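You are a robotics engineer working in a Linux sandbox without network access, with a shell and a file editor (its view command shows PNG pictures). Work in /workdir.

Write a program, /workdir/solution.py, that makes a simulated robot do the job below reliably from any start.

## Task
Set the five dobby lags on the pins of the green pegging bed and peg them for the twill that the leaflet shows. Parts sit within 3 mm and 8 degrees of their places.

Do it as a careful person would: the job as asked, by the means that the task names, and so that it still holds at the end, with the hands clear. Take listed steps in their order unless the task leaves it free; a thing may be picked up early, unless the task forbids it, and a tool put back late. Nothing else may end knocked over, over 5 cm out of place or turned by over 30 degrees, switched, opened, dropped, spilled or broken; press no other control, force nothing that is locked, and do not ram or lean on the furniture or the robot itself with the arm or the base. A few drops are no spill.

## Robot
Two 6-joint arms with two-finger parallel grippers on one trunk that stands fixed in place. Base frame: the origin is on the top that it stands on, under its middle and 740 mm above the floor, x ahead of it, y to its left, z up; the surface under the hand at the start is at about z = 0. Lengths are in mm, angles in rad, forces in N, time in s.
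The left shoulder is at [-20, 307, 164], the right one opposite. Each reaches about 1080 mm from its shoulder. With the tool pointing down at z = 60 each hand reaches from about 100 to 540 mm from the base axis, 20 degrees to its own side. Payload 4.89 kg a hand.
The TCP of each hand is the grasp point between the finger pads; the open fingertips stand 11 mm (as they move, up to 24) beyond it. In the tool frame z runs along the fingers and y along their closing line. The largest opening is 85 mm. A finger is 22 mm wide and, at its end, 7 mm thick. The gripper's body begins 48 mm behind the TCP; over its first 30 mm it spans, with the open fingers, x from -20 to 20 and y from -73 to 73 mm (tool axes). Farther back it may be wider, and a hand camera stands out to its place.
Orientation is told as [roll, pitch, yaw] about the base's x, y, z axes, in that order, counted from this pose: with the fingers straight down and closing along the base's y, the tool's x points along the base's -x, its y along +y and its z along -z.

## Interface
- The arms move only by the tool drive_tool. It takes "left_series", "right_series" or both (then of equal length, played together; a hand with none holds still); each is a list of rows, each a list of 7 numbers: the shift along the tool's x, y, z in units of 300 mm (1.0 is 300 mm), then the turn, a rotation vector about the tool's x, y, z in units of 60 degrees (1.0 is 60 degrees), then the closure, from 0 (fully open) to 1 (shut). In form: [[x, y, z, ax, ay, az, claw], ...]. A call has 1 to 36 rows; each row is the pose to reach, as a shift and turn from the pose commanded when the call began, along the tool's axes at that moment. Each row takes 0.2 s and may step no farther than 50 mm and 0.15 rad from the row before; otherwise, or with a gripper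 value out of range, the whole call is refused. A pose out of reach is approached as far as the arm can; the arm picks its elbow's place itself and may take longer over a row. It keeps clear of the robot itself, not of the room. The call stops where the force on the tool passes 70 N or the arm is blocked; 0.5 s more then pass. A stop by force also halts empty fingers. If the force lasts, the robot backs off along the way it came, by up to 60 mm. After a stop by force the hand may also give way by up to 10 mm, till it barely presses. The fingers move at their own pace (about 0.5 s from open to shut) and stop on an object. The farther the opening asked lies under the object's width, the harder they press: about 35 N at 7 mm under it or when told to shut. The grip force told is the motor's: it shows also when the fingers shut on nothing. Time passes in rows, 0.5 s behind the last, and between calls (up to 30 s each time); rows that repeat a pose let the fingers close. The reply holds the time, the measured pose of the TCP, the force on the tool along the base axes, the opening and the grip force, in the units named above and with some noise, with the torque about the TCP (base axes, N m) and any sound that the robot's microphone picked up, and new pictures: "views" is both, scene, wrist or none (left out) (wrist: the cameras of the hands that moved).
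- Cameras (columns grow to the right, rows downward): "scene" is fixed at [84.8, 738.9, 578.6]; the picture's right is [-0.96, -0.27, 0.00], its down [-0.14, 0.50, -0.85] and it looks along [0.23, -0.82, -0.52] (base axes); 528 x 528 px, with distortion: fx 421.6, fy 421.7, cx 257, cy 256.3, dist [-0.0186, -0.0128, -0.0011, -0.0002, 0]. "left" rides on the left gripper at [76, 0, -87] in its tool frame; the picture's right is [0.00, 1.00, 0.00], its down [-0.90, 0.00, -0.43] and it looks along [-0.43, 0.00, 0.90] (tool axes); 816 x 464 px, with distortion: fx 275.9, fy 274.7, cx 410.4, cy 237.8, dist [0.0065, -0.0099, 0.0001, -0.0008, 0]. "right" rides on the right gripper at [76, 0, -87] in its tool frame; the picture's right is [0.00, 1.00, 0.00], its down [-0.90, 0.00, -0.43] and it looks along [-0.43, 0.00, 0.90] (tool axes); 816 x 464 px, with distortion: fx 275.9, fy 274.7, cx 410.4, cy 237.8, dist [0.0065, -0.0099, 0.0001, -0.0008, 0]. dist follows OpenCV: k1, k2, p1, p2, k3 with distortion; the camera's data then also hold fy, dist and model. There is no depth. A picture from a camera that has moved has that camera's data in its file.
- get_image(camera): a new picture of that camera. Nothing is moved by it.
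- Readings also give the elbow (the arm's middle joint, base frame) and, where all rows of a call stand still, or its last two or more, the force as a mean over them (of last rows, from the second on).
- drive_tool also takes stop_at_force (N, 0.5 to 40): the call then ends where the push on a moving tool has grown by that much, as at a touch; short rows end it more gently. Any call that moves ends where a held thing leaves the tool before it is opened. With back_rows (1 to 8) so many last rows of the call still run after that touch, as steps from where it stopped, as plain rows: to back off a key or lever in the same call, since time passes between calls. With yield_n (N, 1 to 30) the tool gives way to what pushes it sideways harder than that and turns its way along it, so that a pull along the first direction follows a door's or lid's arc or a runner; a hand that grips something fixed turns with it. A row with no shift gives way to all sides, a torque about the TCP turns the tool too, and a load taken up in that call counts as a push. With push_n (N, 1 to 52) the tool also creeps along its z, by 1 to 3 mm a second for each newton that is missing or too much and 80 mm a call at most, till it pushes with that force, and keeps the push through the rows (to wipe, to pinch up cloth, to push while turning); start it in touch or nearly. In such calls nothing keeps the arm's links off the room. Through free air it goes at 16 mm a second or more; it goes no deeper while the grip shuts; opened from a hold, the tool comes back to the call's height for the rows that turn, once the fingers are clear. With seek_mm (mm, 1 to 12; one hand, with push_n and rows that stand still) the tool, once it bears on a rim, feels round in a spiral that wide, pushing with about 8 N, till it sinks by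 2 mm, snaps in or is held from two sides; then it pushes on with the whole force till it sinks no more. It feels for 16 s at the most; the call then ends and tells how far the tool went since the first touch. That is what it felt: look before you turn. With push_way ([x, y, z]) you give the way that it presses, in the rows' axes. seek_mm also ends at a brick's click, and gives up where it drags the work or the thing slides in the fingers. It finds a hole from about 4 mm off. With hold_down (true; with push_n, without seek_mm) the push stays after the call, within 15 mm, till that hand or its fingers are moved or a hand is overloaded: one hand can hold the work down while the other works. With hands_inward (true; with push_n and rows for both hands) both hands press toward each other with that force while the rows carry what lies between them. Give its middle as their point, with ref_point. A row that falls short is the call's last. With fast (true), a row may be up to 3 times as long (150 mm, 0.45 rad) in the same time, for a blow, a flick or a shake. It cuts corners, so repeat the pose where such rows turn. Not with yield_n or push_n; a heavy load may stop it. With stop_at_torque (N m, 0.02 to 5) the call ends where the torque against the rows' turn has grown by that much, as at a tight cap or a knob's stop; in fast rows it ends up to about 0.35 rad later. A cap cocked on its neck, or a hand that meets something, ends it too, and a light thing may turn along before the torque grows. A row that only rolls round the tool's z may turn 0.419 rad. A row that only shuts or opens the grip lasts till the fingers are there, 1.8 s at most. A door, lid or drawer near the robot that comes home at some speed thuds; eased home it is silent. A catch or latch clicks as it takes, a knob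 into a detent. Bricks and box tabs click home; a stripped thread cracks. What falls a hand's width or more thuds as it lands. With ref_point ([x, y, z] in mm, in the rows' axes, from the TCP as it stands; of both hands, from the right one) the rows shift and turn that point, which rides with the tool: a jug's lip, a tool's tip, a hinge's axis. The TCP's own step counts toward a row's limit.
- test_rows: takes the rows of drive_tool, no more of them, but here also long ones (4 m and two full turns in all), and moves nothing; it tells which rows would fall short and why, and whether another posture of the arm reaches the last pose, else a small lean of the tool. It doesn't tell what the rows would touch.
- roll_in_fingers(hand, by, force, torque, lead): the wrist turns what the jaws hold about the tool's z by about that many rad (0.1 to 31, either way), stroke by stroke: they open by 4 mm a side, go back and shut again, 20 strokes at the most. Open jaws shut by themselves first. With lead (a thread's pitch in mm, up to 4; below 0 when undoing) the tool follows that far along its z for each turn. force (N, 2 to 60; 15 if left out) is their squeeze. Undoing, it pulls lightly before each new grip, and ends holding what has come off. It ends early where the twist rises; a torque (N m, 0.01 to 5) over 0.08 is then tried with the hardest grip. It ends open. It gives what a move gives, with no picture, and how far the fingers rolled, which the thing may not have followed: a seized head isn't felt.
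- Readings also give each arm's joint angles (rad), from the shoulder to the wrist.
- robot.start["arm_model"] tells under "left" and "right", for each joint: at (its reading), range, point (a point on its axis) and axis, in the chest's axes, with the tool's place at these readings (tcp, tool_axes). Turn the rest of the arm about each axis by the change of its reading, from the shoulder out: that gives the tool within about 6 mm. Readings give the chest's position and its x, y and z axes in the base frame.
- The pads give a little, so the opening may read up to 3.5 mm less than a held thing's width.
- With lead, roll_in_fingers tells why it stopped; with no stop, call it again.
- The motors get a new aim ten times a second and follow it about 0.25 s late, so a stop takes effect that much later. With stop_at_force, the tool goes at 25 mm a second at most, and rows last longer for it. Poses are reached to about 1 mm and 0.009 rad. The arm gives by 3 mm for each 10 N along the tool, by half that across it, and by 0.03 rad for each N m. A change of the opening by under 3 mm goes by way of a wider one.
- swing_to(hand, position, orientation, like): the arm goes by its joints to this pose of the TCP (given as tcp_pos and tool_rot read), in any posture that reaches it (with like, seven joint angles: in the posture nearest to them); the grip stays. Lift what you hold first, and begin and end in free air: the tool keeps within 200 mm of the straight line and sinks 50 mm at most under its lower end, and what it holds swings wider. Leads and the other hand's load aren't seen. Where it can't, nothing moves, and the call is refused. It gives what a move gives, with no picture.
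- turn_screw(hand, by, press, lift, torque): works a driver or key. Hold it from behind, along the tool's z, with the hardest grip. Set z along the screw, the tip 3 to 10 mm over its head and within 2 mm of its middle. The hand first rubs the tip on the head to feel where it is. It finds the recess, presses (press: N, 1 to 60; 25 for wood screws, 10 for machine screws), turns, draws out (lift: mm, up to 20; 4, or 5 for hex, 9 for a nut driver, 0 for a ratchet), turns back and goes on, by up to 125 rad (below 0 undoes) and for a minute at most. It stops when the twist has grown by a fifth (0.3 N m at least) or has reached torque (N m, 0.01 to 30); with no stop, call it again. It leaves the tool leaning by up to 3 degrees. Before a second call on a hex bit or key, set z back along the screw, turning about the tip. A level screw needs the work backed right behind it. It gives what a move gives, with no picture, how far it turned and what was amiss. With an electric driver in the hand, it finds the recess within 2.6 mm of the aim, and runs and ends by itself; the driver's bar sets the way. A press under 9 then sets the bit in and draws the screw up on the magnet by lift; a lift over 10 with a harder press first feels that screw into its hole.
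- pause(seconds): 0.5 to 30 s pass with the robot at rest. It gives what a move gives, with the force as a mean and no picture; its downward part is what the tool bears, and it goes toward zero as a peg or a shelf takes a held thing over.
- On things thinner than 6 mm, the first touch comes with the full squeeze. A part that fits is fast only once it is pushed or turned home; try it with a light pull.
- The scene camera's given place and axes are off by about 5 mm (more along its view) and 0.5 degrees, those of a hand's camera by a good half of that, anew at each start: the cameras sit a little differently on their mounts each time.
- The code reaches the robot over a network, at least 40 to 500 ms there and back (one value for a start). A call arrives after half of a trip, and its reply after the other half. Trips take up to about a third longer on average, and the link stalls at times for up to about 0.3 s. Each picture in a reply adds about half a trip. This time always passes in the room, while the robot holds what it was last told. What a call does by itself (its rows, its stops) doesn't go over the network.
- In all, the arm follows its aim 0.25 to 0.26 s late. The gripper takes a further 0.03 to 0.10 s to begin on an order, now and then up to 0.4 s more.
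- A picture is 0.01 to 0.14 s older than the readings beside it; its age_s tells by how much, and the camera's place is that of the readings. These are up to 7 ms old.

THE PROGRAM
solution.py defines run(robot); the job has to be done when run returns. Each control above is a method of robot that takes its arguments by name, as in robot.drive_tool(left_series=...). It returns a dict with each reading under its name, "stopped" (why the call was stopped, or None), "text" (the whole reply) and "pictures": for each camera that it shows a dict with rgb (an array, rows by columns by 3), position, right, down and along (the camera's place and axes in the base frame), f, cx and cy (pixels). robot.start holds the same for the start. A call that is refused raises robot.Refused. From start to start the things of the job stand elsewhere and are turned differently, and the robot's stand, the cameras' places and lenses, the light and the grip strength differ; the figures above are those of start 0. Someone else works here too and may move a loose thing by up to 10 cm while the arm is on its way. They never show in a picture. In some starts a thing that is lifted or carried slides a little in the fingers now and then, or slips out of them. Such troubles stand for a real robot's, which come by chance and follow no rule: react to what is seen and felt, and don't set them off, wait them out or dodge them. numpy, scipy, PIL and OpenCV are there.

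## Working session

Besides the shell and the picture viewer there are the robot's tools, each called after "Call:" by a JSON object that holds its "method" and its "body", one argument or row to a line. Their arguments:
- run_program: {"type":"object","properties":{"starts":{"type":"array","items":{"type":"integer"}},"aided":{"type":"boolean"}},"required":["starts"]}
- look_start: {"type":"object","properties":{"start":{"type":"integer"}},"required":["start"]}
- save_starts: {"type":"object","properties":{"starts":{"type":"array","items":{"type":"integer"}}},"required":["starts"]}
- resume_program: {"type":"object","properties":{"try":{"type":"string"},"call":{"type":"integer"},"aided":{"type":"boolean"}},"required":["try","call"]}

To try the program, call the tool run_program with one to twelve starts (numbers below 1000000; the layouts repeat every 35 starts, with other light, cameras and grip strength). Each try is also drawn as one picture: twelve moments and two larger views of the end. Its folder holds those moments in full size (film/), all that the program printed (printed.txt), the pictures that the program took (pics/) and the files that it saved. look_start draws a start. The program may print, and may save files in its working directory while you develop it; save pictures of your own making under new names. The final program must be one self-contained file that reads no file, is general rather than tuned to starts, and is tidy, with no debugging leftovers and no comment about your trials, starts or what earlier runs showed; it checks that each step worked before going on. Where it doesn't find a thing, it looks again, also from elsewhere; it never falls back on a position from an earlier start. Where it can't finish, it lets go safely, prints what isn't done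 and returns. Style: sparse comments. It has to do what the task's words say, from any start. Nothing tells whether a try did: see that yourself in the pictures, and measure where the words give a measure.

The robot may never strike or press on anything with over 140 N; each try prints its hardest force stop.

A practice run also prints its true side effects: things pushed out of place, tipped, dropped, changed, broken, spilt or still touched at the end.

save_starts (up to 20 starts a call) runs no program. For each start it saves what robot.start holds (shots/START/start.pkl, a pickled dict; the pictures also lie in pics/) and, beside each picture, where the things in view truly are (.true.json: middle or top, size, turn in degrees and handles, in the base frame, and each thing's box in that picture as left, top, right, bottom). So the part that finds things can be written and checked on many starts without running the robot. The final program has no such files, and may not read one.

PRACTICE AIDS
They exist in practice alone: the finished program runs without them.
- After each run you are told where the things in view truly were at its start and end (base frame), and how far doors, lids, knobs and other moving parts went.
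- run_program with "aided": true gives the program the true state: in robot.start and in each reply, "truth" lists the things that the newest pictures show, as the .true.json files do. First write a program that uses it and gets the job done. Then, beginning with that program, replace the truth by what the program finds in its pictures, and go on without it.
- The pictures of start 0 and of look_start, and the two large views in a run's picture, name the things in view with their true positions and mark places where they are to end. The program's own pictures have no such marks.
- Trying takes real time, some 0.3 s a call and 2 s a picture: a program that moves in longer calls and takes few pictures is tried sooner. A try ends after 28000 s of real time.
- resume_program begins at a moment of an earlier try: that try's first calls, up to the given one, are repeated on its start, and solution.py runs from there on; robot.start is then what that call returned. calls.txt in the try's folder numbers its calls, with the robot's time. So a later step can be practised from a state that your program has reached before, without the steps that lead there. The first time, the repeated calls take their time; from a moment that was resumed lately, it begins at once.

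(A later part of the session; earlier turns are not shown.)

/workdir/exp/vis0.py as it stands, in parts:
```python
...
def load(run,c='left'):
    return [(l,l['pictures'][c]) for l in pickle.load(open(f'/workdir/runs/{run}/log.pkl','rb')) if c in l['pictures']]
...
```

View /workdir/tmp/o.png

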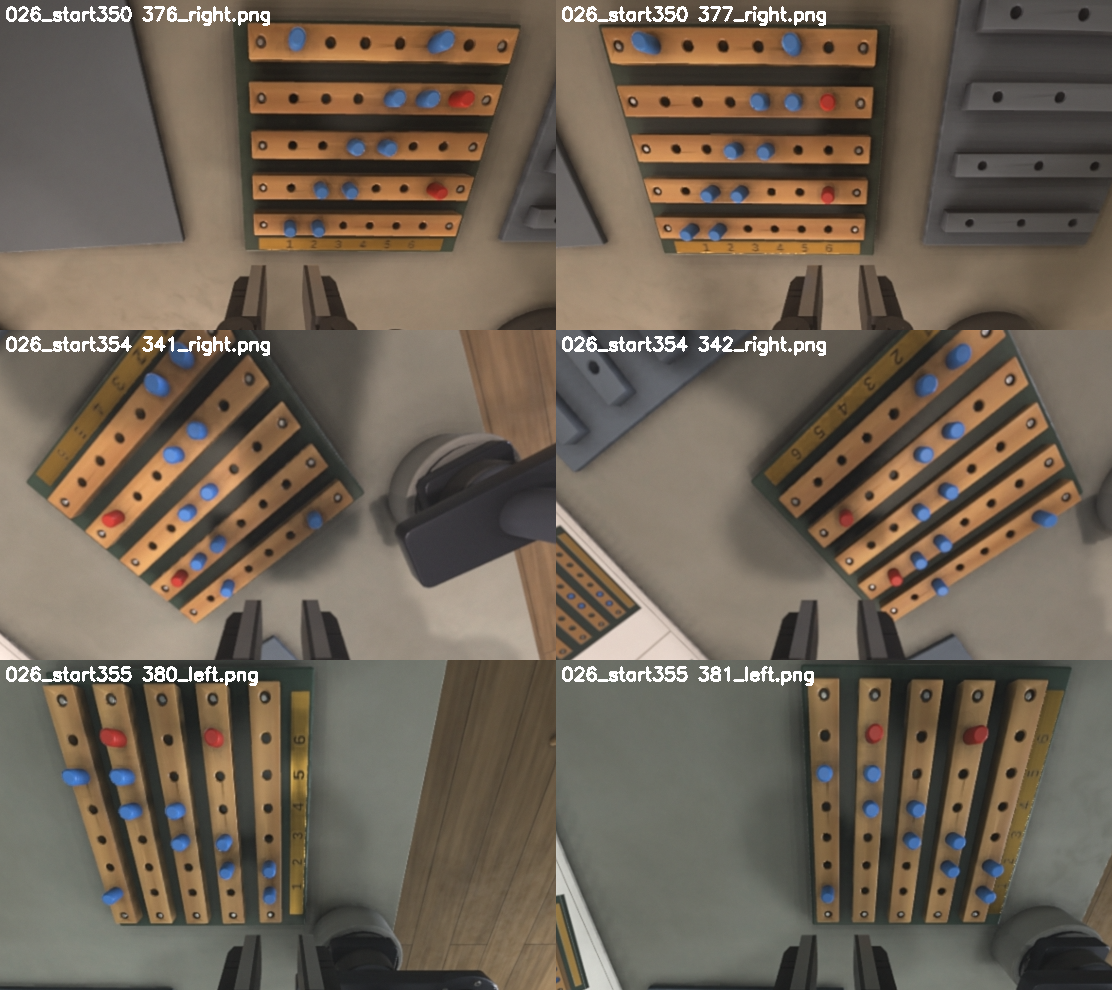

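View /workdir/runs/026_start356/film.png

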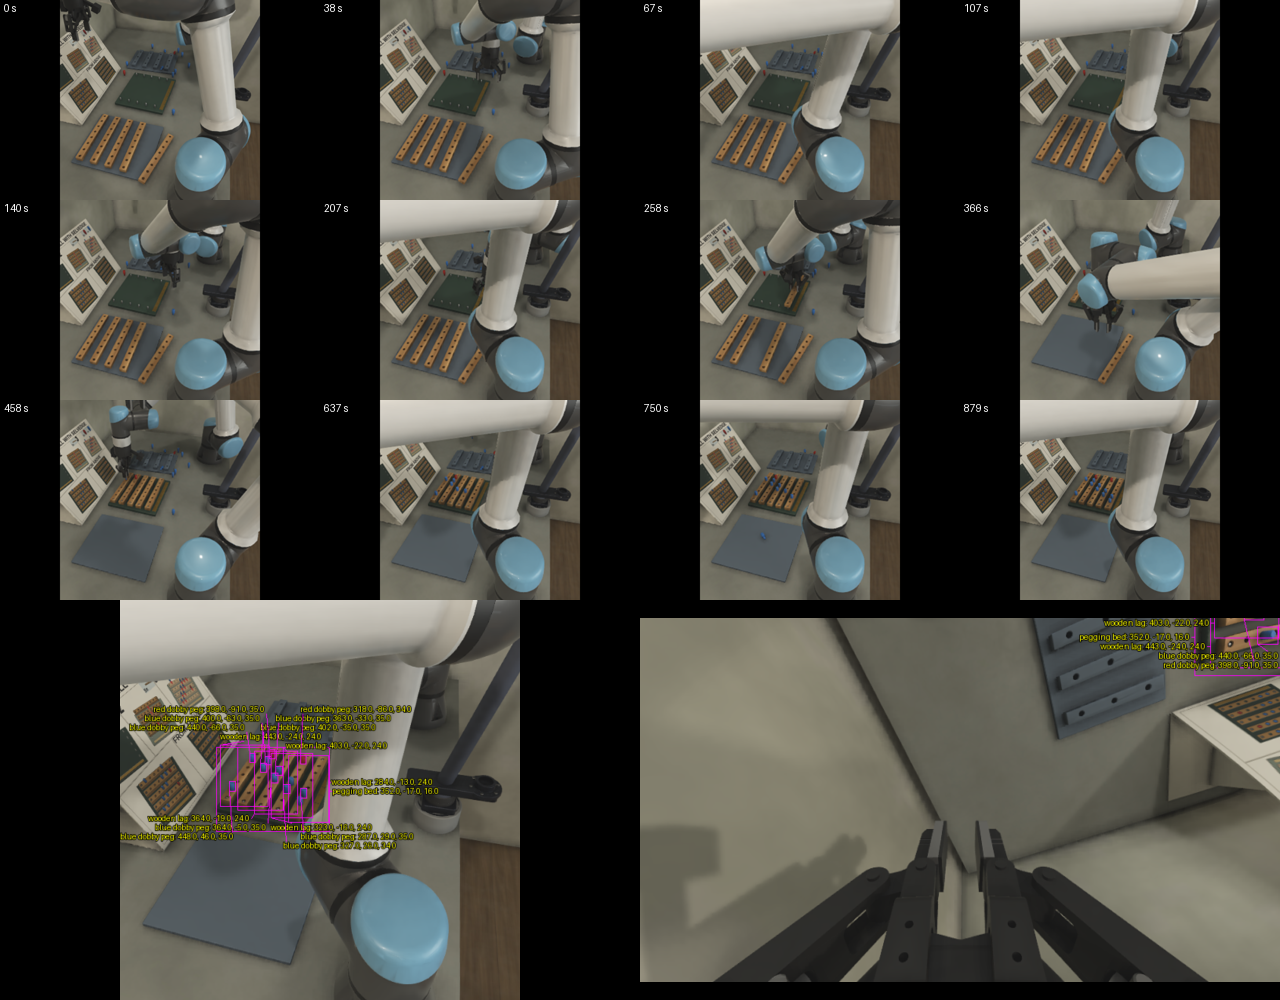

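Call:
{"method": "run_program", "body": {
  "starts": [362,363,364,365,366,367,368,369,370,371,372,373],
  "aided": false
}}

```text
start 362: the program ran to its end; ended at 619 s after 323 calls; force stops 0; side effects: none; picture: runs/027_start362/film.png
truly, at the start (base frame, mm): pegging bed middle [377.0, -11.0, 16.0], turned 5.0 degrees; wooden lag middle [214.0, 351.0, 15.0], turned -136.0 degrees; wooden lag middle [111.0, -46.0, 8.0], turned -105.0 degrees; wooden lag middle [344.0, 376.0, 17.0], turned -103.0 degrees; wooden lag middle [412.0, 289.0, 17.0], turned -96.0 degrees; wooden lag middle [494.0, 347.0, 17.0], turned 70.0 degrees; blue dobby peg middle [362.0, -355.0, 15.0], turned -105.0 degrees; blue dobby peg middle [359.0, -305.0, 25.0], turned -58.0 degrees; blue dobby peg middle [275.0, -400.0, 11.0], turned -178.0 degrees; blue dobby peg middle [275.0, -207.0, 25.0], turned 66.0 degrees; red dobby peg middle [528.0, -395.0, 16.0], turned 134.0 degrees; blue dobby peg middle [217.0, -210.0, 16.0], turned 1.0 degrees; blue dobby peg middle [215.0, -258.0, 16.0], turned 0.0 degrees; blue dobby peg middle [513.0, -330.0, 16.0], turned -94.0 degrees; blue dobby peg middle [215.0, -136.0, 16.0], turned -70.0 degrees; red dobby peg middle [329.0, -433.0, 16.0], turned -177.0 degrees
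truly, at the end (base frame, mm): pegging bed middle [377.0, -11.0, 16.0], turned 5.0 degrees; wooden lag middle [379.0, -40.0, 24.0], turned -175.0 degrees; wooden lag middle [372.0, 40.0, 24.0], turned -175.0 degrees; wooden lag middle [384.0, -80.0, 24.0], turned -175.0 degrees; wooden lag middle [376.0, 0.0, 24.0], turned -175.0 degrees; wooden lag middle [368.0, 80.0, 24.0], turned 5.0 degrees; blue dobby peg middle [299.0, 74.0, 35.0], turned 37.0 degrees; blue dobby peg middle [338.0, -44.0, 35.0], turned -23.0 degrees; blue dobby peg middle [410.0, 84.0, 35.0], turned -40.0 degrees; blue dobby peg middle [315.0, -86.0, 35.0], turned 87.0 degrees; red dobby peg middle [449.0, -34.0, 35.0], turned -176.0 degrees; blue dobby peg middle [390.0, 1.0, 35.0], turned -24.0 degrees; blue dobby peg middle [414.0, 44.0, 35.0], turned 35.0 degrees; blue dobby peg middle [386.0, 41.0, 35.0], turned -91.0 degrees; blue dobby peg middle [362.0, -1.0, 35.0], turned -62.0 degrees; red dobby peg middle [442.0, 46.0, 35.0], turned -141.0 degrees
The lags are set and pegged.

start 363: the program ran to its end; ended at 614 s after 304 calls; force stops 0; side effects: none; picture: runs/027_start363/film.png
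truly, at the start (base frame, mm): pegging bed middle [295.0, 40.0, 16.0], turned -90.0 degrees; wooden lag middle [74.0, 168.0, 8.0], turned 89.0 degrees; wooden lag middle [272.0, 334.0, 17.0], turned -90.0 degrees; wooden lag middle [326.0, 333.0, 17.0], turned -90.0 degrees; wooden lag middle [445.0, 78.0, 8.0], turned 86.0 degrees; wooden lag middle [508.0, 365.0, 13.0], turned -62.0 degrees; blue dobby peg middle [163.0, -73.0, 16.0], turned 82.0 degrees; blue dobby peg middle [257.0, -285.0, 25.0], turned -157.0 degrees; blue dobby peg middle [119.0, -48.0, 16.0], turned -88.0 degrees; blue dobby peg middle [370.0, -310.0, 25.0], turned 25.0 degrees; red dobby peg middle [494.0, -212.0, 16.0], turned 25.0 degrees; blue dobby peg middle [357.0, -161.0, 25.0], turned 176.0 degrees; blue dobby peg middle [325.0, -157.0, 25.0], turned -112.0 degrees; blue dobby peg middle [145.0, 97.0, 16.0], turned -64.0 degrees; blue dobby peg middle [236.0, -127.0, 16.0], turned 78.0 degrees; red dobby peg middle [376.0, -371.0, 16.0], turned 14.0 degrees
truly, at the end (base frame, mm): pegging bed middle [295.0, 40.0, 16.0], turned -90.0 degrees; wooden lag middle [266.0, 40.0, 24.0], turned 90.0 degrees; wooden lag middle [226.0, 40.0, 24.0], turned -90.0 degrees; wooden lag middle [346.0, 41.0, 24.0], turned -90.0 degrees; wooden lag middle [306.0, 40.0, 24.0], turned 90.0 degrees; wooden lag middle [386.0, 40.0, 24.0], turned -90.0 degrees; blue dobby peg middle [266.0, 82.0, 35.0], turned 111.0 degrees; blue dobby peg middle [346.0, 27.0, 35.0], turned -98.0 degrees; blue dobby peg middle [226.0, 110.0, 35.0], turned -44.0 degrees; blue dobby peg middle [306.0, 26.0, 35.0], turned 70.0 degrees; red dobby peg middle [346.0, -30.0, 35.0], turned 55.0 degrees; blue dobby peg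 middle [386.0, -2.0, 35.0], turned -169.0 degrees; blue dobby peg middle [346.0, -1.0, 35.0], turned -97.0 degrees; blue dobby peg middle [266.0, 54.0, 35.0], turned -78.0 degrees; blue dobby peg middle [306.0, 54.0, 35.0], turned 92.0 degrees; red dobby peg middle [266.0, -29.0, 35.0], turned 74.0 degrees
The lags are set and pegged.

start 364: the program ran to its end; ended at 717 s after 306 calls; force stops 0; side effects: none; picture: runs/027_start364/film.png
truly, at the start (base frame, mm): pegging bed middle [233.0, -11.0, 16.0], turned 77.0 degrees; wooden lag middle [169.0, 272.0, 13.0], turned -126.0 degrees; wooden lag middle [304.0, 276.0, 17.0], turned -90.0 degrees; wooden lag middle [358.0, 275.0, 17.0], turned -90.0 degrees; wooden lag middle [412.0, 275.0, 17.0], turned -90.0 degrees; wooden lag middle [605.0, 340.0, 8.0], turned 102.0 degrees; blue dobby peg middle [477.0, -446.0, 16.0], turned 147.0 degrees; blue dobby peg middle [494.0, -256.0, 16.0], turned -24.0 degrees; blue dobby peg middle [307.0, -261.0, 15.0], turned -86.0 degrees; blue dobby peg middle [471.0, -413.0, 16.0], turned -165.0 degrees; red dobby peg middle [348.0, -191.0, 16.0], turned 120.0 degrees; blue dobby peg middle [536.0, -301.0, 16.0], turned 53.0 degrees; blue dobby peg middle [318.0, -473.0, 6.0], turned 0.0 degrees; blue dobby peg middle [225.0, -367.0, 16.0], turned 166.0 degrees; blue dobby peg middle [181.0, -255.0, 16.0], turned 74.0 degrees; red dobby peg middle [408.0, -195.0, 16.0], turned 87.0 degrees
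truly, at the end (base frame, mm): pegging bed middle [233.0, -11.0, 16.0], turned 77.0 degrees; wooden lag middle [261.0, -17.0, 24.0], turned -103.0 degrees; wooden lag middle [145.0, 9.0, 24.0], turned -103.0 degrees; wooden lag middle [184.0, 1.0, 24.0], turned -103.0 degrees; wooden lag middle [222.0, -8.0, 24.0], turned -103.0 degrees; wooden lag middle [300.0, -27.0, 24.0], turned 77.0 degrees; blue dobby peg middle [128.0, -59.0, 35.0], turned -137.0 degrees; blue dobby peg middle [258.0, -31.0, 35.0], turned 24.0 degrees; blue dobby peg middle [154.0, 50.0, 35.0], turned -168.0 degrees; blue dobby peg middle [219.0, -22.0, 35.0], turned -118.0 degrees; red dobby peg middle [277.0, 51.0, 35.0], turned 152.0 degrees; blue dobby peg middle [252.0, -58.0, 35.0], turned 100.0 degrees; blue dobby peg middle [194.0, 42.0, 35.0], turned 63.0 degrees; blue dobby peg middle [187.0, 14.0, 35.0], turned -178.0 degrees; blue dobby peg middle [226.0, 6.0, 35.0], turned 90.0 degrees; red dobby peg middle [200.0, 69.0, 35.0], turned 133.0 degrees
The lags are set and pegged.

start 365: the program ran to its end; ended at 815 s after 343 calls; force stops 0; side effects: none; picture: runs/027_start365/film.png
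truly, at the start (base frame, mm): pegging bed middle [247.0, -10.0, 16.0], turned 90.0 degrees; wooden lag middle [254.0, 377.0, 17.0], turned -72.0 degrees; wooden lag middle [211.0, 219.0, 15.0], turned -168.0 degrees; wooden lag middle [381.0, 280.0, 17.0], turned -90.0 degrees; wooden lag middle [435.0, 280.0, 17.0], turned -90.0 degrees; wooden lag middle [498.0, 246.0, 17.0], turned 94.0 degrees; blue dobby peg middle [503.0, -72.0, 16.0], turned -13.0 degrees; blue dobby peg middle [489.0, -299.0, 16.0], turned 141.0 degrees; blue dobby peg middle [387.0, -177.0, 16.0], turned 129.0 degrees; blue dobby peg middle [454.0, 56.0, 16.0], turned -24.0 degrees; red dobby peg middle [478.0, -38.0, 16.0], turned -136.0 degrees; blue dobby peg middle [168.0, -265.0, 16.0], turned -29.0 degrees; blue dobby peg middle [410.0, -392.0, 25.0], turned -28.0 degrees; blue dobby peg middle [270.0, -179.0, 6.0], turned -179.0 degrees; blue dobby peg middle [229.0, -287.0, 16.0], turned 40.0 degrees; red dobby peg middle [343.0, -380.0, 25.0], turned 124.0 degrees
truly, at the end (base frame, mm): pegging bed middle [247.0, -10.0, 16.0], turned 90.0 degrees; wooden lag middle [196.0, -11.0, 24.0], turned -90.0 degrees; wooden lag middle [315.0, -9.0, 24.0], turned 90.0 degrees; wooden lag middle [236.0, -10.0, 24.0], turned -90.0 degrees; wooden lag middle [156.0, -11.0, 24.0], turned -90.0 degrees; wooden lag middle [276.0, -11.0, 24.0], turned 90.0 degrees; blue dobby peg middle [236.0, -24.0, 35.0], turned 18.0 degrees; blue dobby peg middle [275.0, -53.0, 35.0], turned -175.0 degrees; blue dobby peg middle [315.0, -51.0, 35.0], turned 143.0 degrees; blue dobby peg middle [276.0, -25.0, 35.0], turned -29.0 degrees; red dobby peg middle [195.0, 59.0, 35.0], turned -105.0 degrees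; blue dobby peg middle [196.0, 2.0, 35.0], turned -15.0 degrees; blue dobby peg middle [316.0, -79.0, 35.0], turned 18.0 degrees; blue dobby peg middle [196.0, 30.0, 35.0], turned 16.0 degrees; blue dobby peg middle [236.0, 5.0, 35.0], turned 72.0 degrees; red dobby peg middle [275.0, 59.0, 35.0], turned -162.0 degrees
The lags are set and pegged.

start 366: the program ran to its end; ended at 853 s after 391 calls; force stops 0; side effects: none; picture: runs/027_start366/film.png
truly, at the start (base frame, mm): pegging bed middle [226.0, -67.0, 16.0], turned -142.0 degrees; wooden lag middle [177.0, 208.0, 14.0], turned -47.0 degrees; wooden lag middle [311.0, 230.0, 17.0], turned -90.0 degrees; wooden lag middle [365.0, 230.0, 17.0], turned -90.0 degrees; wooden lag middle [419.0, 230.0, 17.0], turned -90.0 degrees; wooden lag middle [473.0, 230.0, 17.0], turned -90.0 degrees; blue dobby peg middle [246.0, -423.0, 25.0], turned -173.0 degrees; blue dobby peg middle [288.0, -454.0, 16.0], turned -117.0 degrees; blue dobby peg middle [511.0, -354.0, 16.0], turned -179.0 degrees; blue dobby peg middle [190.0, -392.0, 16.0], turned -90.0 degrees; red dobby peg middle [550.0, -307.0, 16.0], turned 17.0 degrees; blue dobby peg middle [515.0, -465.0, 16.0], turned -77.0 degrees; blue dobby peg middle [417.0, -269.0, 25.0], turned 25.0 degrees; blue dobby peg middle [490.0, 9.0, 16.0], turned 47.0 degrees; blue dobby peg middle [333.0, -265.0, 25.0], turned -165.0 degrees; red dobby peg middle [562.0, -357.0, 16.0], turned 57.0 degrees
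truly, at the end (base frame, mm): pegging bed middle [284.0, -90.0, 16.0], turned -138.0 degrees; wooden lag middle [292.0, -98.0, 24.0], turned -138.0 degrees; wooden lag middle [345.0, -158.0, 24.0], turned -138.0 degrees; wooden lag middle [238.0, -38.0, 24.0], turned -138.0 degrees; wooden lag middle [265.0, -68.0, 24.0], turned -138.0 degrees; wooden lag middle [319.0, -127.0, 24.0], turned -138.0 degrees; blue dobby peg middle [269.0, -9.0, 35.0], turned -145.0 degrees; blue dobby peg middle [303.0, -89.0, 35.0], turned -104.0 degrees; blue dobby peg middle [397.0, -111.0, 35.0], turned -153.0 degrees; blue dobby peg middle [308.0, -136.0, 35.0], turned -48.0 degrees; red dobby peg middle [212.0, -115.0, 35.0], turned -138.0 degrees; blue dobby peg middle [282.0, -107.0, 35.0], turned -22.0 degrees; blue dobby peg middle [287.0, -155.0, 35.0], turned 52.0 degrees; blue dobby peg middle [297.0, -40.0, 35.0], turned 27.0 degrees; blue dobby peg middle [314.0, -186.0, 35.0], turned -153.0 degrees; red dobby peg middle [266.0, -173.0, 35.0], turned 83.0 degrees
The lags are set and pegged.

start 367: the program ran to its end; ended at 839 s after 371 calls; force stops 0; side effects: none; picture: runs/027_start367/film.png
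truly, at the start (base frame, mm): pegging bed middle [306.0, 10.0, 16.0], turned -93.0 degrees; wooden lag middle [198.0, 285.0, 17.0], turned -90.0 degrees; wooden lag middle [252.0, 285.0, 17.0], turned -90.0 degrees; wooden lag middle [306.0, 285.0, 17.0], turned -90.0 degrees; wooden lag middle [360.0, 285.0, 17.0], turned -90.0 degrees; wooden lag middle [501.0, 299.0, 14.0], turned 167.0 degrees; blue dobby peg middle [468.0, -421.0, 16.0], turned 92.0 degrees; blue dobby peg middle [192.0, -223.0, 25.0], turned -65.0 degrees; blue dobby peg middle [467.0, -371.0, 16.0], turned 136.0 degrees; blue dobby peg middle [248.0, -251.0, 25.0], turned 168.0 degrees; red dobby peg middle [293.0, -139.0, 6.0], turned 153.0 degrees; blue dobby peg middle [449.0, -146.0, 16.0], turned 134.0 degrees; blue dobby peg middle [378.0, -412.0, 16.0], turned -117.0 degrees; blue dobby peg middle [199.0, -172.0, 16.0], turned -17.0 degrees; red dobby peg middle [159.0, -97.0, 16.0], turned 13.0 degrees; blue dobby peg middle [251.0, -361.0, 15.0], turned 144.0 degrees
truly, at the end (base frame, mm): pegging bed middle [306.0, 10.0, 16.0], turned -93.0 degrees; wooden lag middle [397.0, 5.0, 24.0], turned -92.0 degrees; wooden lag middle [357.0, 7.0, 24.0], turned 88.0 degrees; wooden lag middle [317.0, 9.0, 24.0], turned -93.0 degrees; wooden lag middle [277.0, 12.0, 24.0], turned -93.0 degrees; wooden lag middle [237.0, 13.0, 24.0], turned 87.0 degrees; blue dobby peg middle [239.0, 55.0, 35.0], turned 164.0 degrees; blue dobby peg middle [357.0, -7.0, 35.0], turned -38.0 degrees; blue dobby peg middle [277.0, 25.0, 35.0], turned -167.0 degrees; blue dobby peg middle [396.0, -37.0, 35.0], turned -165.0 degrees; red dobby peg middle [355.0, -63.0, 35.0], turned -48.0 degrees; blue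 dobby peg middle [316.0, -5.0, 35.0], turned 161.0 degrees; blue dobby peg middle [279.0, 54.0, 35.0], turned -45.0 degrees; blue dobby peg middle [241.0, 82.0, 35.0], turned -47.0 degrees; blue dobby peg middle [356.0, -35.0, 35.0], turned -19.0 degrees; red dobby peg middle [273.0, -58.0, 35.0], turned 10.0 degrees
The lags are set and pegged.

start 368: the program ran to its end; ended at 766 s after 303 calls; force stops 0; side effects: none; picture: runs/027_start368/film.png
truly, at the start (base frame, mm): pegging bed middle [374.0, -98.0, 16.0], turned -96.0 degrees; wooden lag middle [124.0, -40.0, 8.0], turned -81.0 degrees; wooden lag middle [212.0, 220.0, 16.0], turned 9.0 degrees; wooden lag middle [366.0, 182.0, 17.0], turned -89.0 degrees; wooden lag middle [420.0, 182.0, 17.0], turned -89.0 degrees; wooden lag middle [480.0, 273.0, 17.0], turned -92.0 degrees; blue dobby peg middle [520.0, -335.0, 6.0], turned 109.0 degrees; blue dobby peg middle [227.0, -331.0, 16.0], turned 35.0 degrees; blue dobby peg middle [496.0, -517.0, 16.0], turned -25.0 degrees; blue dobby peg middle [197.0, -90.0, 16.0], turned 7.0 degrees; red dobby peg middle [202.0, -442.0, 16.0], turned -162.0 degrees; blue dobby peg middle [376.0, -300.0, 11.0], turned -169.0 degrees; blue dobby peg middle [477.0, -453.0, 25.0], turned -79.0 degrees; blue dobby peg middle [514.0, -363.0, 16.0], turned 2.0 degrees; blue dobby peg middle [246.0, -403.0, 25.0], turned -1.0 degrees; red dobby peg middle [456.0, -275.0, 16.0], turned -70.0 degrees
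truly, at the end (base frame, mm): pegging bed middle [374.0, -98.0, 16.0], turned -96.0 degrees; wooden lag middle [425.0, -103.0, 24.0], turned -96.0 degrees; wooden lag middle [464.0, -108.0, 24.0], turned -96.0 degrees; wooden lag middle [305.0, -90.0, 24.0], turned -96.0 degrees; wooden lag middle [384.0, -99.0, 24.0], turned -96.0 degrees; wooden lag middle [345.0, -95.0, 24.0], turned -96.0 degrees; blue dobby peg middle [346.0, -82.0, 35.0], turned 39.0 degrees; blue dobby peg middle [472.0, -38.0, 35.0], turned 75.0 degrees; blue dobby peg middle [386.0, -86.0, 35.0], turned 28.0 degrees; blue dobby peg middle [309.0, -49.0, 35.0], turned 0.0 degrees; red dobby peg middle [337.0, -165.0, 35.0], turned -94.0 degrees; blue dobby peg middle [350.0, -53.0, 35.0], turned -50.0 degrees; blue dobby peg middle [420.0, -145.0, 35.0], turned -39.0 degrees; blue dobby peg middle [460.0, -149.0, 35.0], turned 26.0 degrees; blue dobby peg middle [313.0, -21.0, 35.0], turned 23.0 degrees; red dobby peg middle [418.0, -172.0, 35.0], turned -46.0 degrees
The lags are set and pegged.

start 369: the program ran to its end; ended at 831 s after 368 calls; force stops 0; side effects: none; picture: runs/027_start369/film.png
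truly, at the start (base frame, mm): pegging bed middle [312.0, -84.0, 16.0], turned 0.0 degrees; wooden lag middle [251.0, 175.0, 17.0], turned -88.0 degrees; wooden lag middle [103.0, 202.0, 8.0], turned 96.0 degrees; wooden lag middle [358.0, 180.0, 17.0], turned -88.0 degrees; wooden lag middle [417.0, 251.0, 17.0], turned 91.0 degrees; wooden lag middle [479.0, 119.0, 17.0], turned -94.0 degrees; blue dobby peg middle [372.0, -455.0, 15.0], turned -74.0 degrees; blue dobby peg middle [183.0, -305.0, 16.0], turned -81.0 degrees; blue dobby peg middle [426.0, -407.0, 15.0], turned 34.0 degrees; blue dobby peg middle [462.0, -479.0, 11.0], turned 14.0 degrees; red dobby peg middle [257.0, -505.0, 16.0], turned 178.0 degrees; blue dobby peg middle [536.0, -371.0, 16.0], turned -88.0 degrees; blue dobby peg middle [425.0, -526.0, 16.0], turned 38.0 degrees; blue dobby peg middle [372.0, -545.0, 16.0], turned 56.0 degrees; red dobby peg middle [195.0, -405.0, 16.0], turned 156.0 degrees; blue dobby peg middle [497.0, -385.0, 16.0], turned -60.0 degrees
truly, at the end (base frame, mm): pegging bed middle [312.0, -84.0, 16.0], turned 0.0 degrees; wooden lag middle [311.0, -74.0, 24.0], turned -180.0 degrees; wooden lag middle [312.0, -34.0, 24.0], turned 0.0 degrees; wooden lag middle [312.0, -114.0, 24.0], turned 0.0 degrees; wooden lag middle [312.0, -154.0, 24.0], turned 0.0 degrees; wooden lag middle [311.0, 7.0, 24.0], turned -180.0 degrees; blue dobby peg middle [326.0, -34.0, 35.0], turned -121.0 degrees; blue dobby peg middle [354.0, 7.0, 35.0], turned -49.0 degrees; blue dobby peg middle [241.0, 6.0, 35.0], turned -165.0 degrees; blue dobby peg middle [354.0, -34.0, 35.0], turned -15.0 degrees; red dobby peg middle [382.0, -33.0, 35.0], turned -92.0 degrees; blue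 dobby peg middle [325.0, -74.0, 35.0], turned -43.0 degrees; blue dobby peg middle [298.0, -73.0, 35.0], turned -28.0 degrees; blue dobby peg middle [242.0, -154.0, 35.0], turned 82.0 degrees; blue dobby peg middle [270.0, -114.0, 35.0], turned 101.0 degrees; red dobby peg middle [382.0, -113.0, 35.0], turned -159.0 degrees
The lags are set and pegged.

start 370: the program ran to its end; ended at 827 s after 374 calls; force stops 0; side effects: none; picture: runs/027_start370/film.png
truly, at the start (base frame, mm): pegging bed middle [336.0, -25.0, 16.0], turned 84.0 degrees; wooden lag middle [168.0, 269.0, 14.0], turned -155.0 degrees; wooden lag middle [194.0, 168.0, 15.0], turned -169.0 degrees; wooden lag middle [363.0, 288.0, 17.0], turned -88.0 degrees; wooden lag middle [417.0, 290.0, 17.0], turned -88.0 degrees; wooden lag middle [471.0, 292.0, 17.0], turned -88.0 degrees; blue dobby peg middle [531.0, -417.0, 16.0], turned -14.0 degrees; blue dobby peg middle [540.0, -300.0, 16.0], turned 138.0 degrees; blue dobby peg middle [507.0, -254.0, 16.0], turned 156.0 degrees; blue dobby peg middle [366.0, -404.0, 16.0], turned -117.0 degrees; red dobby peg middle [173.0, -334.0, 16.0], turned 91.0 degrees; blue dobby peg middle [555.0, -336.0, 16.0], turned -104.0 degrees; blue dobby peg middle [392.0, -303.0, 27.0], turned 180.0 degrees; blue dobby peg middle [507.0, -49.0, 16.0], turned -83.0 degrees; blue dobby peg middle [226.0, -396.0, 16.0], turned -135.0 degrees; red dobby peg middle [256.0, -443.0, 16.0], turned 76.0 degrees
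truly, at the end (base frame, mm): pegging bed middle [336.0, -25.0, 16.0], turned 84.0 degrees; wooden lag middle [405.0, -31.0, 24.0], turned -96.0 degrees; wooden lag middle [246.0, -16.0, 24.0], turned -95.0 degrees; wooden lag middle [285.0, -19.0, 24.0], turned -95.0 degrees; wooden lag middle [326.0, -24.0, 24.0], turned -96.0 degrees; wooden lag middle [366.0, -27.0, 24.0], turned -96.0 degrees; blue dobby peg middle [400.0, -73.0, 35.0], turned -166.0 degrees; blue dobby peg middle [287.0, -5.0, 35.0], turned -49.0 degrees; red dobby peg middle [373.0, 43.0, 35.0], turned 71.0 degrees; blue dobby peg middle [240.0, -86.0, 35.0], turned -141.0 degrees; blue dobby peg middle [365.0, -41.0, 35.0], turned -71.0 degrees; blue dobby peg middle [327.0, -10.0, 35.0], turned -111.0 degrees; red dobby peg middle [292.0, 51.0, 35.0], turned 100.0 degrees; blue dobby peg middle [398.0, -101.0, 35.0], turned 56.0 degrees; peg rack middle [361.0, -302.0, 12.0], turned -91.0 degrees
The lags are set and pegged.

start 371: the program ran to its end; ended at 710 s after 315 calls; force stops 0; side effects: none; picture: runs/027_start371/film.png
truly, at the start (base frame, mm): pegging bed middle [334.0, -11.0, 16.0], turned -91.0 degrees; wooden lag middle [238.0, 301.0, 16.0], turned 68.0 degrees; wooden lag middle [327.0, 289.0, 17.0], turned -89.0 degrees; wooden lag middle [381.0, 290.0, 17.0], turned -89.0 degrees; wooden lag middle [437.0, 330.0, 17.0], turned -86.0 degrees; wooden lag middle [489.0, 292.0, 17.0], turned -89.0 degrees; blue dobby peg middle [535.0, -371.0, 16.0], turned -21.0 degrees; blue dobby peg middle [415.0, -170.0, 16.0], turned -74.0 degrees; blue dobby peg middle [483.0, -389.0, 25.0], turned -115.0 degrees; blue dobby peg middle [192.0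, -119.0, 16.0], turned -150.0 degrees; blue dobby peg middle [416.0, -443.0, 16.0], turned -9.0 degrees; blue dobby peg middle [477.0, -28.0, 16.0], turned -152.0 degrees; blue dobby peg middle [336.0, -179.0, 16.0], turned 177.0 degrees; red dobby peg middle [264.0, -409.0, 16.0], turned 151.0 degrees; blue dobby peg middle [470.0, -162.0, 16.0], turned 49.0 degrees; peg plan leaflet middle [636.0, 0.0, 133.0], turned -92.0 degrees
truly, at the end (base frame, mm): pegging bed middle [334.0, -11.0, 16.0], turned -91.0 degrees; wooden lag middle [424.0, -13.0, 24.0], turned 89.0 degrees; wooden lag middle [344.0, -10.0, 24.0], turned -91.0 degrees; wooden lag middle [265.0, -10.0, 24.0], turned -92.0 degrees; wooden lag middle [304.0, -10.0, 24.0], turned -91.0 degrees; wooden lag middle [385.0, -12.0, 24.0], turned -91.0 degrees; blue dobby peg middle [266.0, 32.0, 35.0], turned 38.0 degrees; blue dobby peg middle [344.0, -25.0, 35.0], turned -46.0 degrees; blue dobby peg middle [384.0, -53.0, 35.0], turned -72.0 degrees; blue dobby peg middle [267.0, 60.0, 35.0], turned 133.0 degrees; red dobby peg middle [303.0, -80.0, 35.0], turned -122.0 degrees; blue dobby peg middle [305.0, 4.0, 35.0], turned -152.0 degrees; blue dobby peg middle [426.0, 57.0, 35.0], turned 51.0 degrees; blue dobby peg middle [423.0, -55.0, 35.0], turned -153.0 degrees; blue dobby peg middle [385.0, -26.0, 35.0], turned -169.0 degrees; red dobby peg middle [383.0, -82.0, 35.0], turned 179.0 degrees
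The lags are set and pegged.

start 372: the program ran to its end; ended at 784 s after 315 calls; force stops 0; side effects: none; picture: runs/027_start372/film.png
truly, at the start (base frame, mm): pegging bed middle [344.0, 12.0, 16.0], turned -92.0 degrees; wooden lag middle [250.0, 306.0, 17.0], turned -91.0 degrees; wooden lag middle [164.0, 161.0, 8.0], turned -95.0 degrees; wooden lag middle [335.0, 332.0, 17.0], turned -108.0 degrees; wooden lag middle [412.0, 303.0, 17.0], turned -91.0 degrees; wooden lag middle [466.0, 302.0, 17.0], turned -91.0 degrees; blue dobby peg middle [162.0, -201.0, 16.0], turned 17.0 degrees; blue dobby peg middle [233.0, -327.0, 25.0], turned 87.0 degrees; blue dobby peg middle [555.0, -215.0, 16.0], turned 132.0 degrees; blue dobby peg middle [178.0, -245.0, 16.0], turned 103.0 degrees; red dobby peg middle [507.0, -132.0, 16.0], turned 31.0 degrees; blue dobby peg middle [205.0, -144.0, 16.0], turned -167.0 degrees; blue dobby peg middle [520.0, -243.0, 16.0], turned 129.0 degrees; blue dobby peg middle [342.0, -265.0, 25.0], turned -35.0 degrees; blue dobby peg middle [508.0, -345.0, 16.0], turned -164.0 degrees; red dobby peg middle [336.0, -140.0, 16.0], turned 13.0 degrees
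truly, at the end (base frame, mm): pegging bed middle [344.0, 12.0, 16.0], turned -92.0 degrees; wooden lag middle [395.0, 10.0, 24.0], turned -92.0 degrees; wooden lag middle [315.0, 12.0, 24.0], turned -92.0 degrees; wooden lag middle [275.0, 14.0, 24.0], turned -92.0 degrees; wooden lag middle [435.0, 8.0, 24.0], turned -92.0 degrees; wooden lag middle [355.0, 11.0, 24.0], turned -92.0 degrees; blue dobby peg middle [315.0, 26.0, 35.0], turned 44.0 degrees; blue dobby peg middle [354.0, -3.0, 35.0], turned 116.0 degrees; blue dobby peg middle [355.0, 25.0, 35.0], turned 160.0 degrees; blue dobby peg middle [438.0, 78.0, 35.0], turned 145.0 degrees; red dobby peg middle [393.0, -60.0, 35.0], turned 88.0 degrees; blue dobby peg middle [394.0, -4.0, 35.0], turned -154.0 degrees; blue dobby peg middle [433.0, -34.0, 35.0], turned 158.0 degrees; blue dobby peg middle [394.0, -32.0, 35.0], turned -7.0 degrees; blue dobby peg middle [316.0, 55.0, 35.0], turned -107.0 degrees; red dobby peg middle [313.0, -57.0, 35.0], turned 26.0 degrees
The lags are set and pegged.

start 373: the program ran to its end; ended at 734 s after 339 calls; force stops 0; side effects: none; picture: runs/027_start373/film.png
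truly, at the start (base frame, mm): pegging bed middle [288.0, -58.0, 16.0], turned -89.0 degrees; wooden lag middle [92.0, 211.0, 14.0], turned -25.0 degrees; wooden lag middle [243.0, 240.0, 17.0], turned -97.0 degrees; wooden lag middle [296.0, 233.0, 17.0], turned -97.0 degrees; wooden lag middle [350.0, 226.0, 17.0], turned -97.0 degrees; wooden lag middle [404.0, 219.0, 17.0], turned -97.0 degrees; blue dobby peg middle [421.0, -437.0, 25.0], turned 172.0 degrees; blue dobby peg middle [309.0, -226.0, 16.0], turned 168.0 degrees; blue dobby peg middle [152.0, -132.0, 16.0], turned 148.0 degrees; blue dobby peg middle [258.0, -207.0, 16.0], turned -167.0 degrees; red dobby peg middle [400.0, -495.0, 16.0], turned 16.0 degrees; blue dobby peg middle [371.0, -299.0, 25.0], turned 83.0 degrees; blue dobby peg middle [405.0, -274.0, 25.0], turned -154.0 degrees; blue dobby peg middle [456.0, -197.0, 16.0], turned -7.0 degrees; red dobby peg middle [302.0, -452.0, 25.0], turned 38.0 degrees; blue dobby peg middle [496.0, -418.0, 16.0], turned -37.0 degrees
truly, at the end (base frame, mm): pegging bed middle [288.0, -58.0, 16.0], turned -89.0 degrees; wooden lag middle [338.0, -57.0, 24.0], turned -89.0 degrees; wooden lag middle [259.0, -59.0, 24.0], turned -89.0 degrees; wooden lag middle [218.0, -58.0, 24.0], turned -89.0 degrees; wooden lag middle [298.0, -57.0, 24.0], turned -89.0 degrees; wooden lag middle [378.0, -56.0, 24.0], turned -89.0 degrees; blue dobby peg middle [339.0, -71.0, 35.0], turned -125.0 degrees; blue dobby peg middle [217.0, -17.0, 35.0], turned -163.0 degrees; blue dobby peg middle [258.0, -17.0, 35.0], turned 148.0 degrees; blue dobby peg middle [258.0, -45.0, 35.0], turned -137.0 degrees; red dobby peg middle [339.0, -127.0, 35.0], turned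 91.0 degrees; blue dobby peg middle [299.0, -71.0, 35.0], turned 128.0 degrees; blue dobby peg middle [379.0, -98.0, 35.0], turned -124.0 degrees; blue dobby peg middle [217.0, 12.0, 35.0], turned -14.0 degrees; blue dobby peg middle [378.0, 13.0, 35.0], turned 23.0 degrees; red dobby peg middle [259.0, -128.0, 35.0], turned 115.0 degrees
The lags are set and pegged.
```

```bash
cd /workdir && cat > tmp/wide1.py <<'E'
import sys,glob,json
import cv2,numpy as np
ims=[]
for run in sys.argv[1:]:
    ps=sorted(glob.glob(run+'/pics/*_left.png')+glob.glob(run+'/pics/*_right.png'),key=lambda p:int(p.split('/')[-1].split('_')[0]))
    high=[p for p in ps if json.load(open(p[:-3]+'json'))['position'][2]>265][-2:]
    def n(p):
        f=cv2.imread(p)[:330,130:686].astype(int); m=(((f[...,0]-f[...,2])>45)).astype(np.uint8)
        s=cv2.connectedComponentsWithStats(m)[2]; return -abs(((s[:,4]>40)&(s[:,4]<900)).sum()-10)
    p=max(high,key=n)
    im=cv2.imread(p)[:330,130:686].copy(); cv2.putText(im,run.split('/')[-1],(5,20),0,.6,(255,255,255),2); ims.append(im)
while len(ims)%3: ims.append(ims[0]*0)
cv2.imwrite('tmp/o.png',np.vstack([np.hstack(ims[i:i+3]) for i in range(0,len(ims),3)]))
E
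python3 tmp/wide1.py runs/027*; grep -n "TROUBLE" runs/025*/printed.txt | cut -c1-200 | head -20
```

```text
runs/025_start234/printed.txt:1:42 TROUBLE the left hand did not get to its goal stopped in row 13 (left hand): the held thing left 
runs/025_start234/printed.txt:3:132 TROUBLE the left hand did not get to its goal stopped in row 10 (left hand): the held thing left
runs/025_start234/printed.txt:4:273 TROUBLE it slipped from the fingers None
runs/025_start236/printed.txt:1:60 TROUBLE it slipped from the fingers stopped in row 7 (left hand): the held thing left the tool; t
runs/025_start237/printed.txt:1:93 TROUBLE the fingers did not shut on it None
runs/025_start238/printed.txt:1:54 TROUBLE it slipped from the fingers None
runs/025_start241/printed.txt:1:86 TROUBLE the fingers did not shut on it None
runs/025_start242/printed.txt:1:77 TROUBLE it slipped from the fingers stopped in row 7 (right hand): the held thing left the tool; 
```

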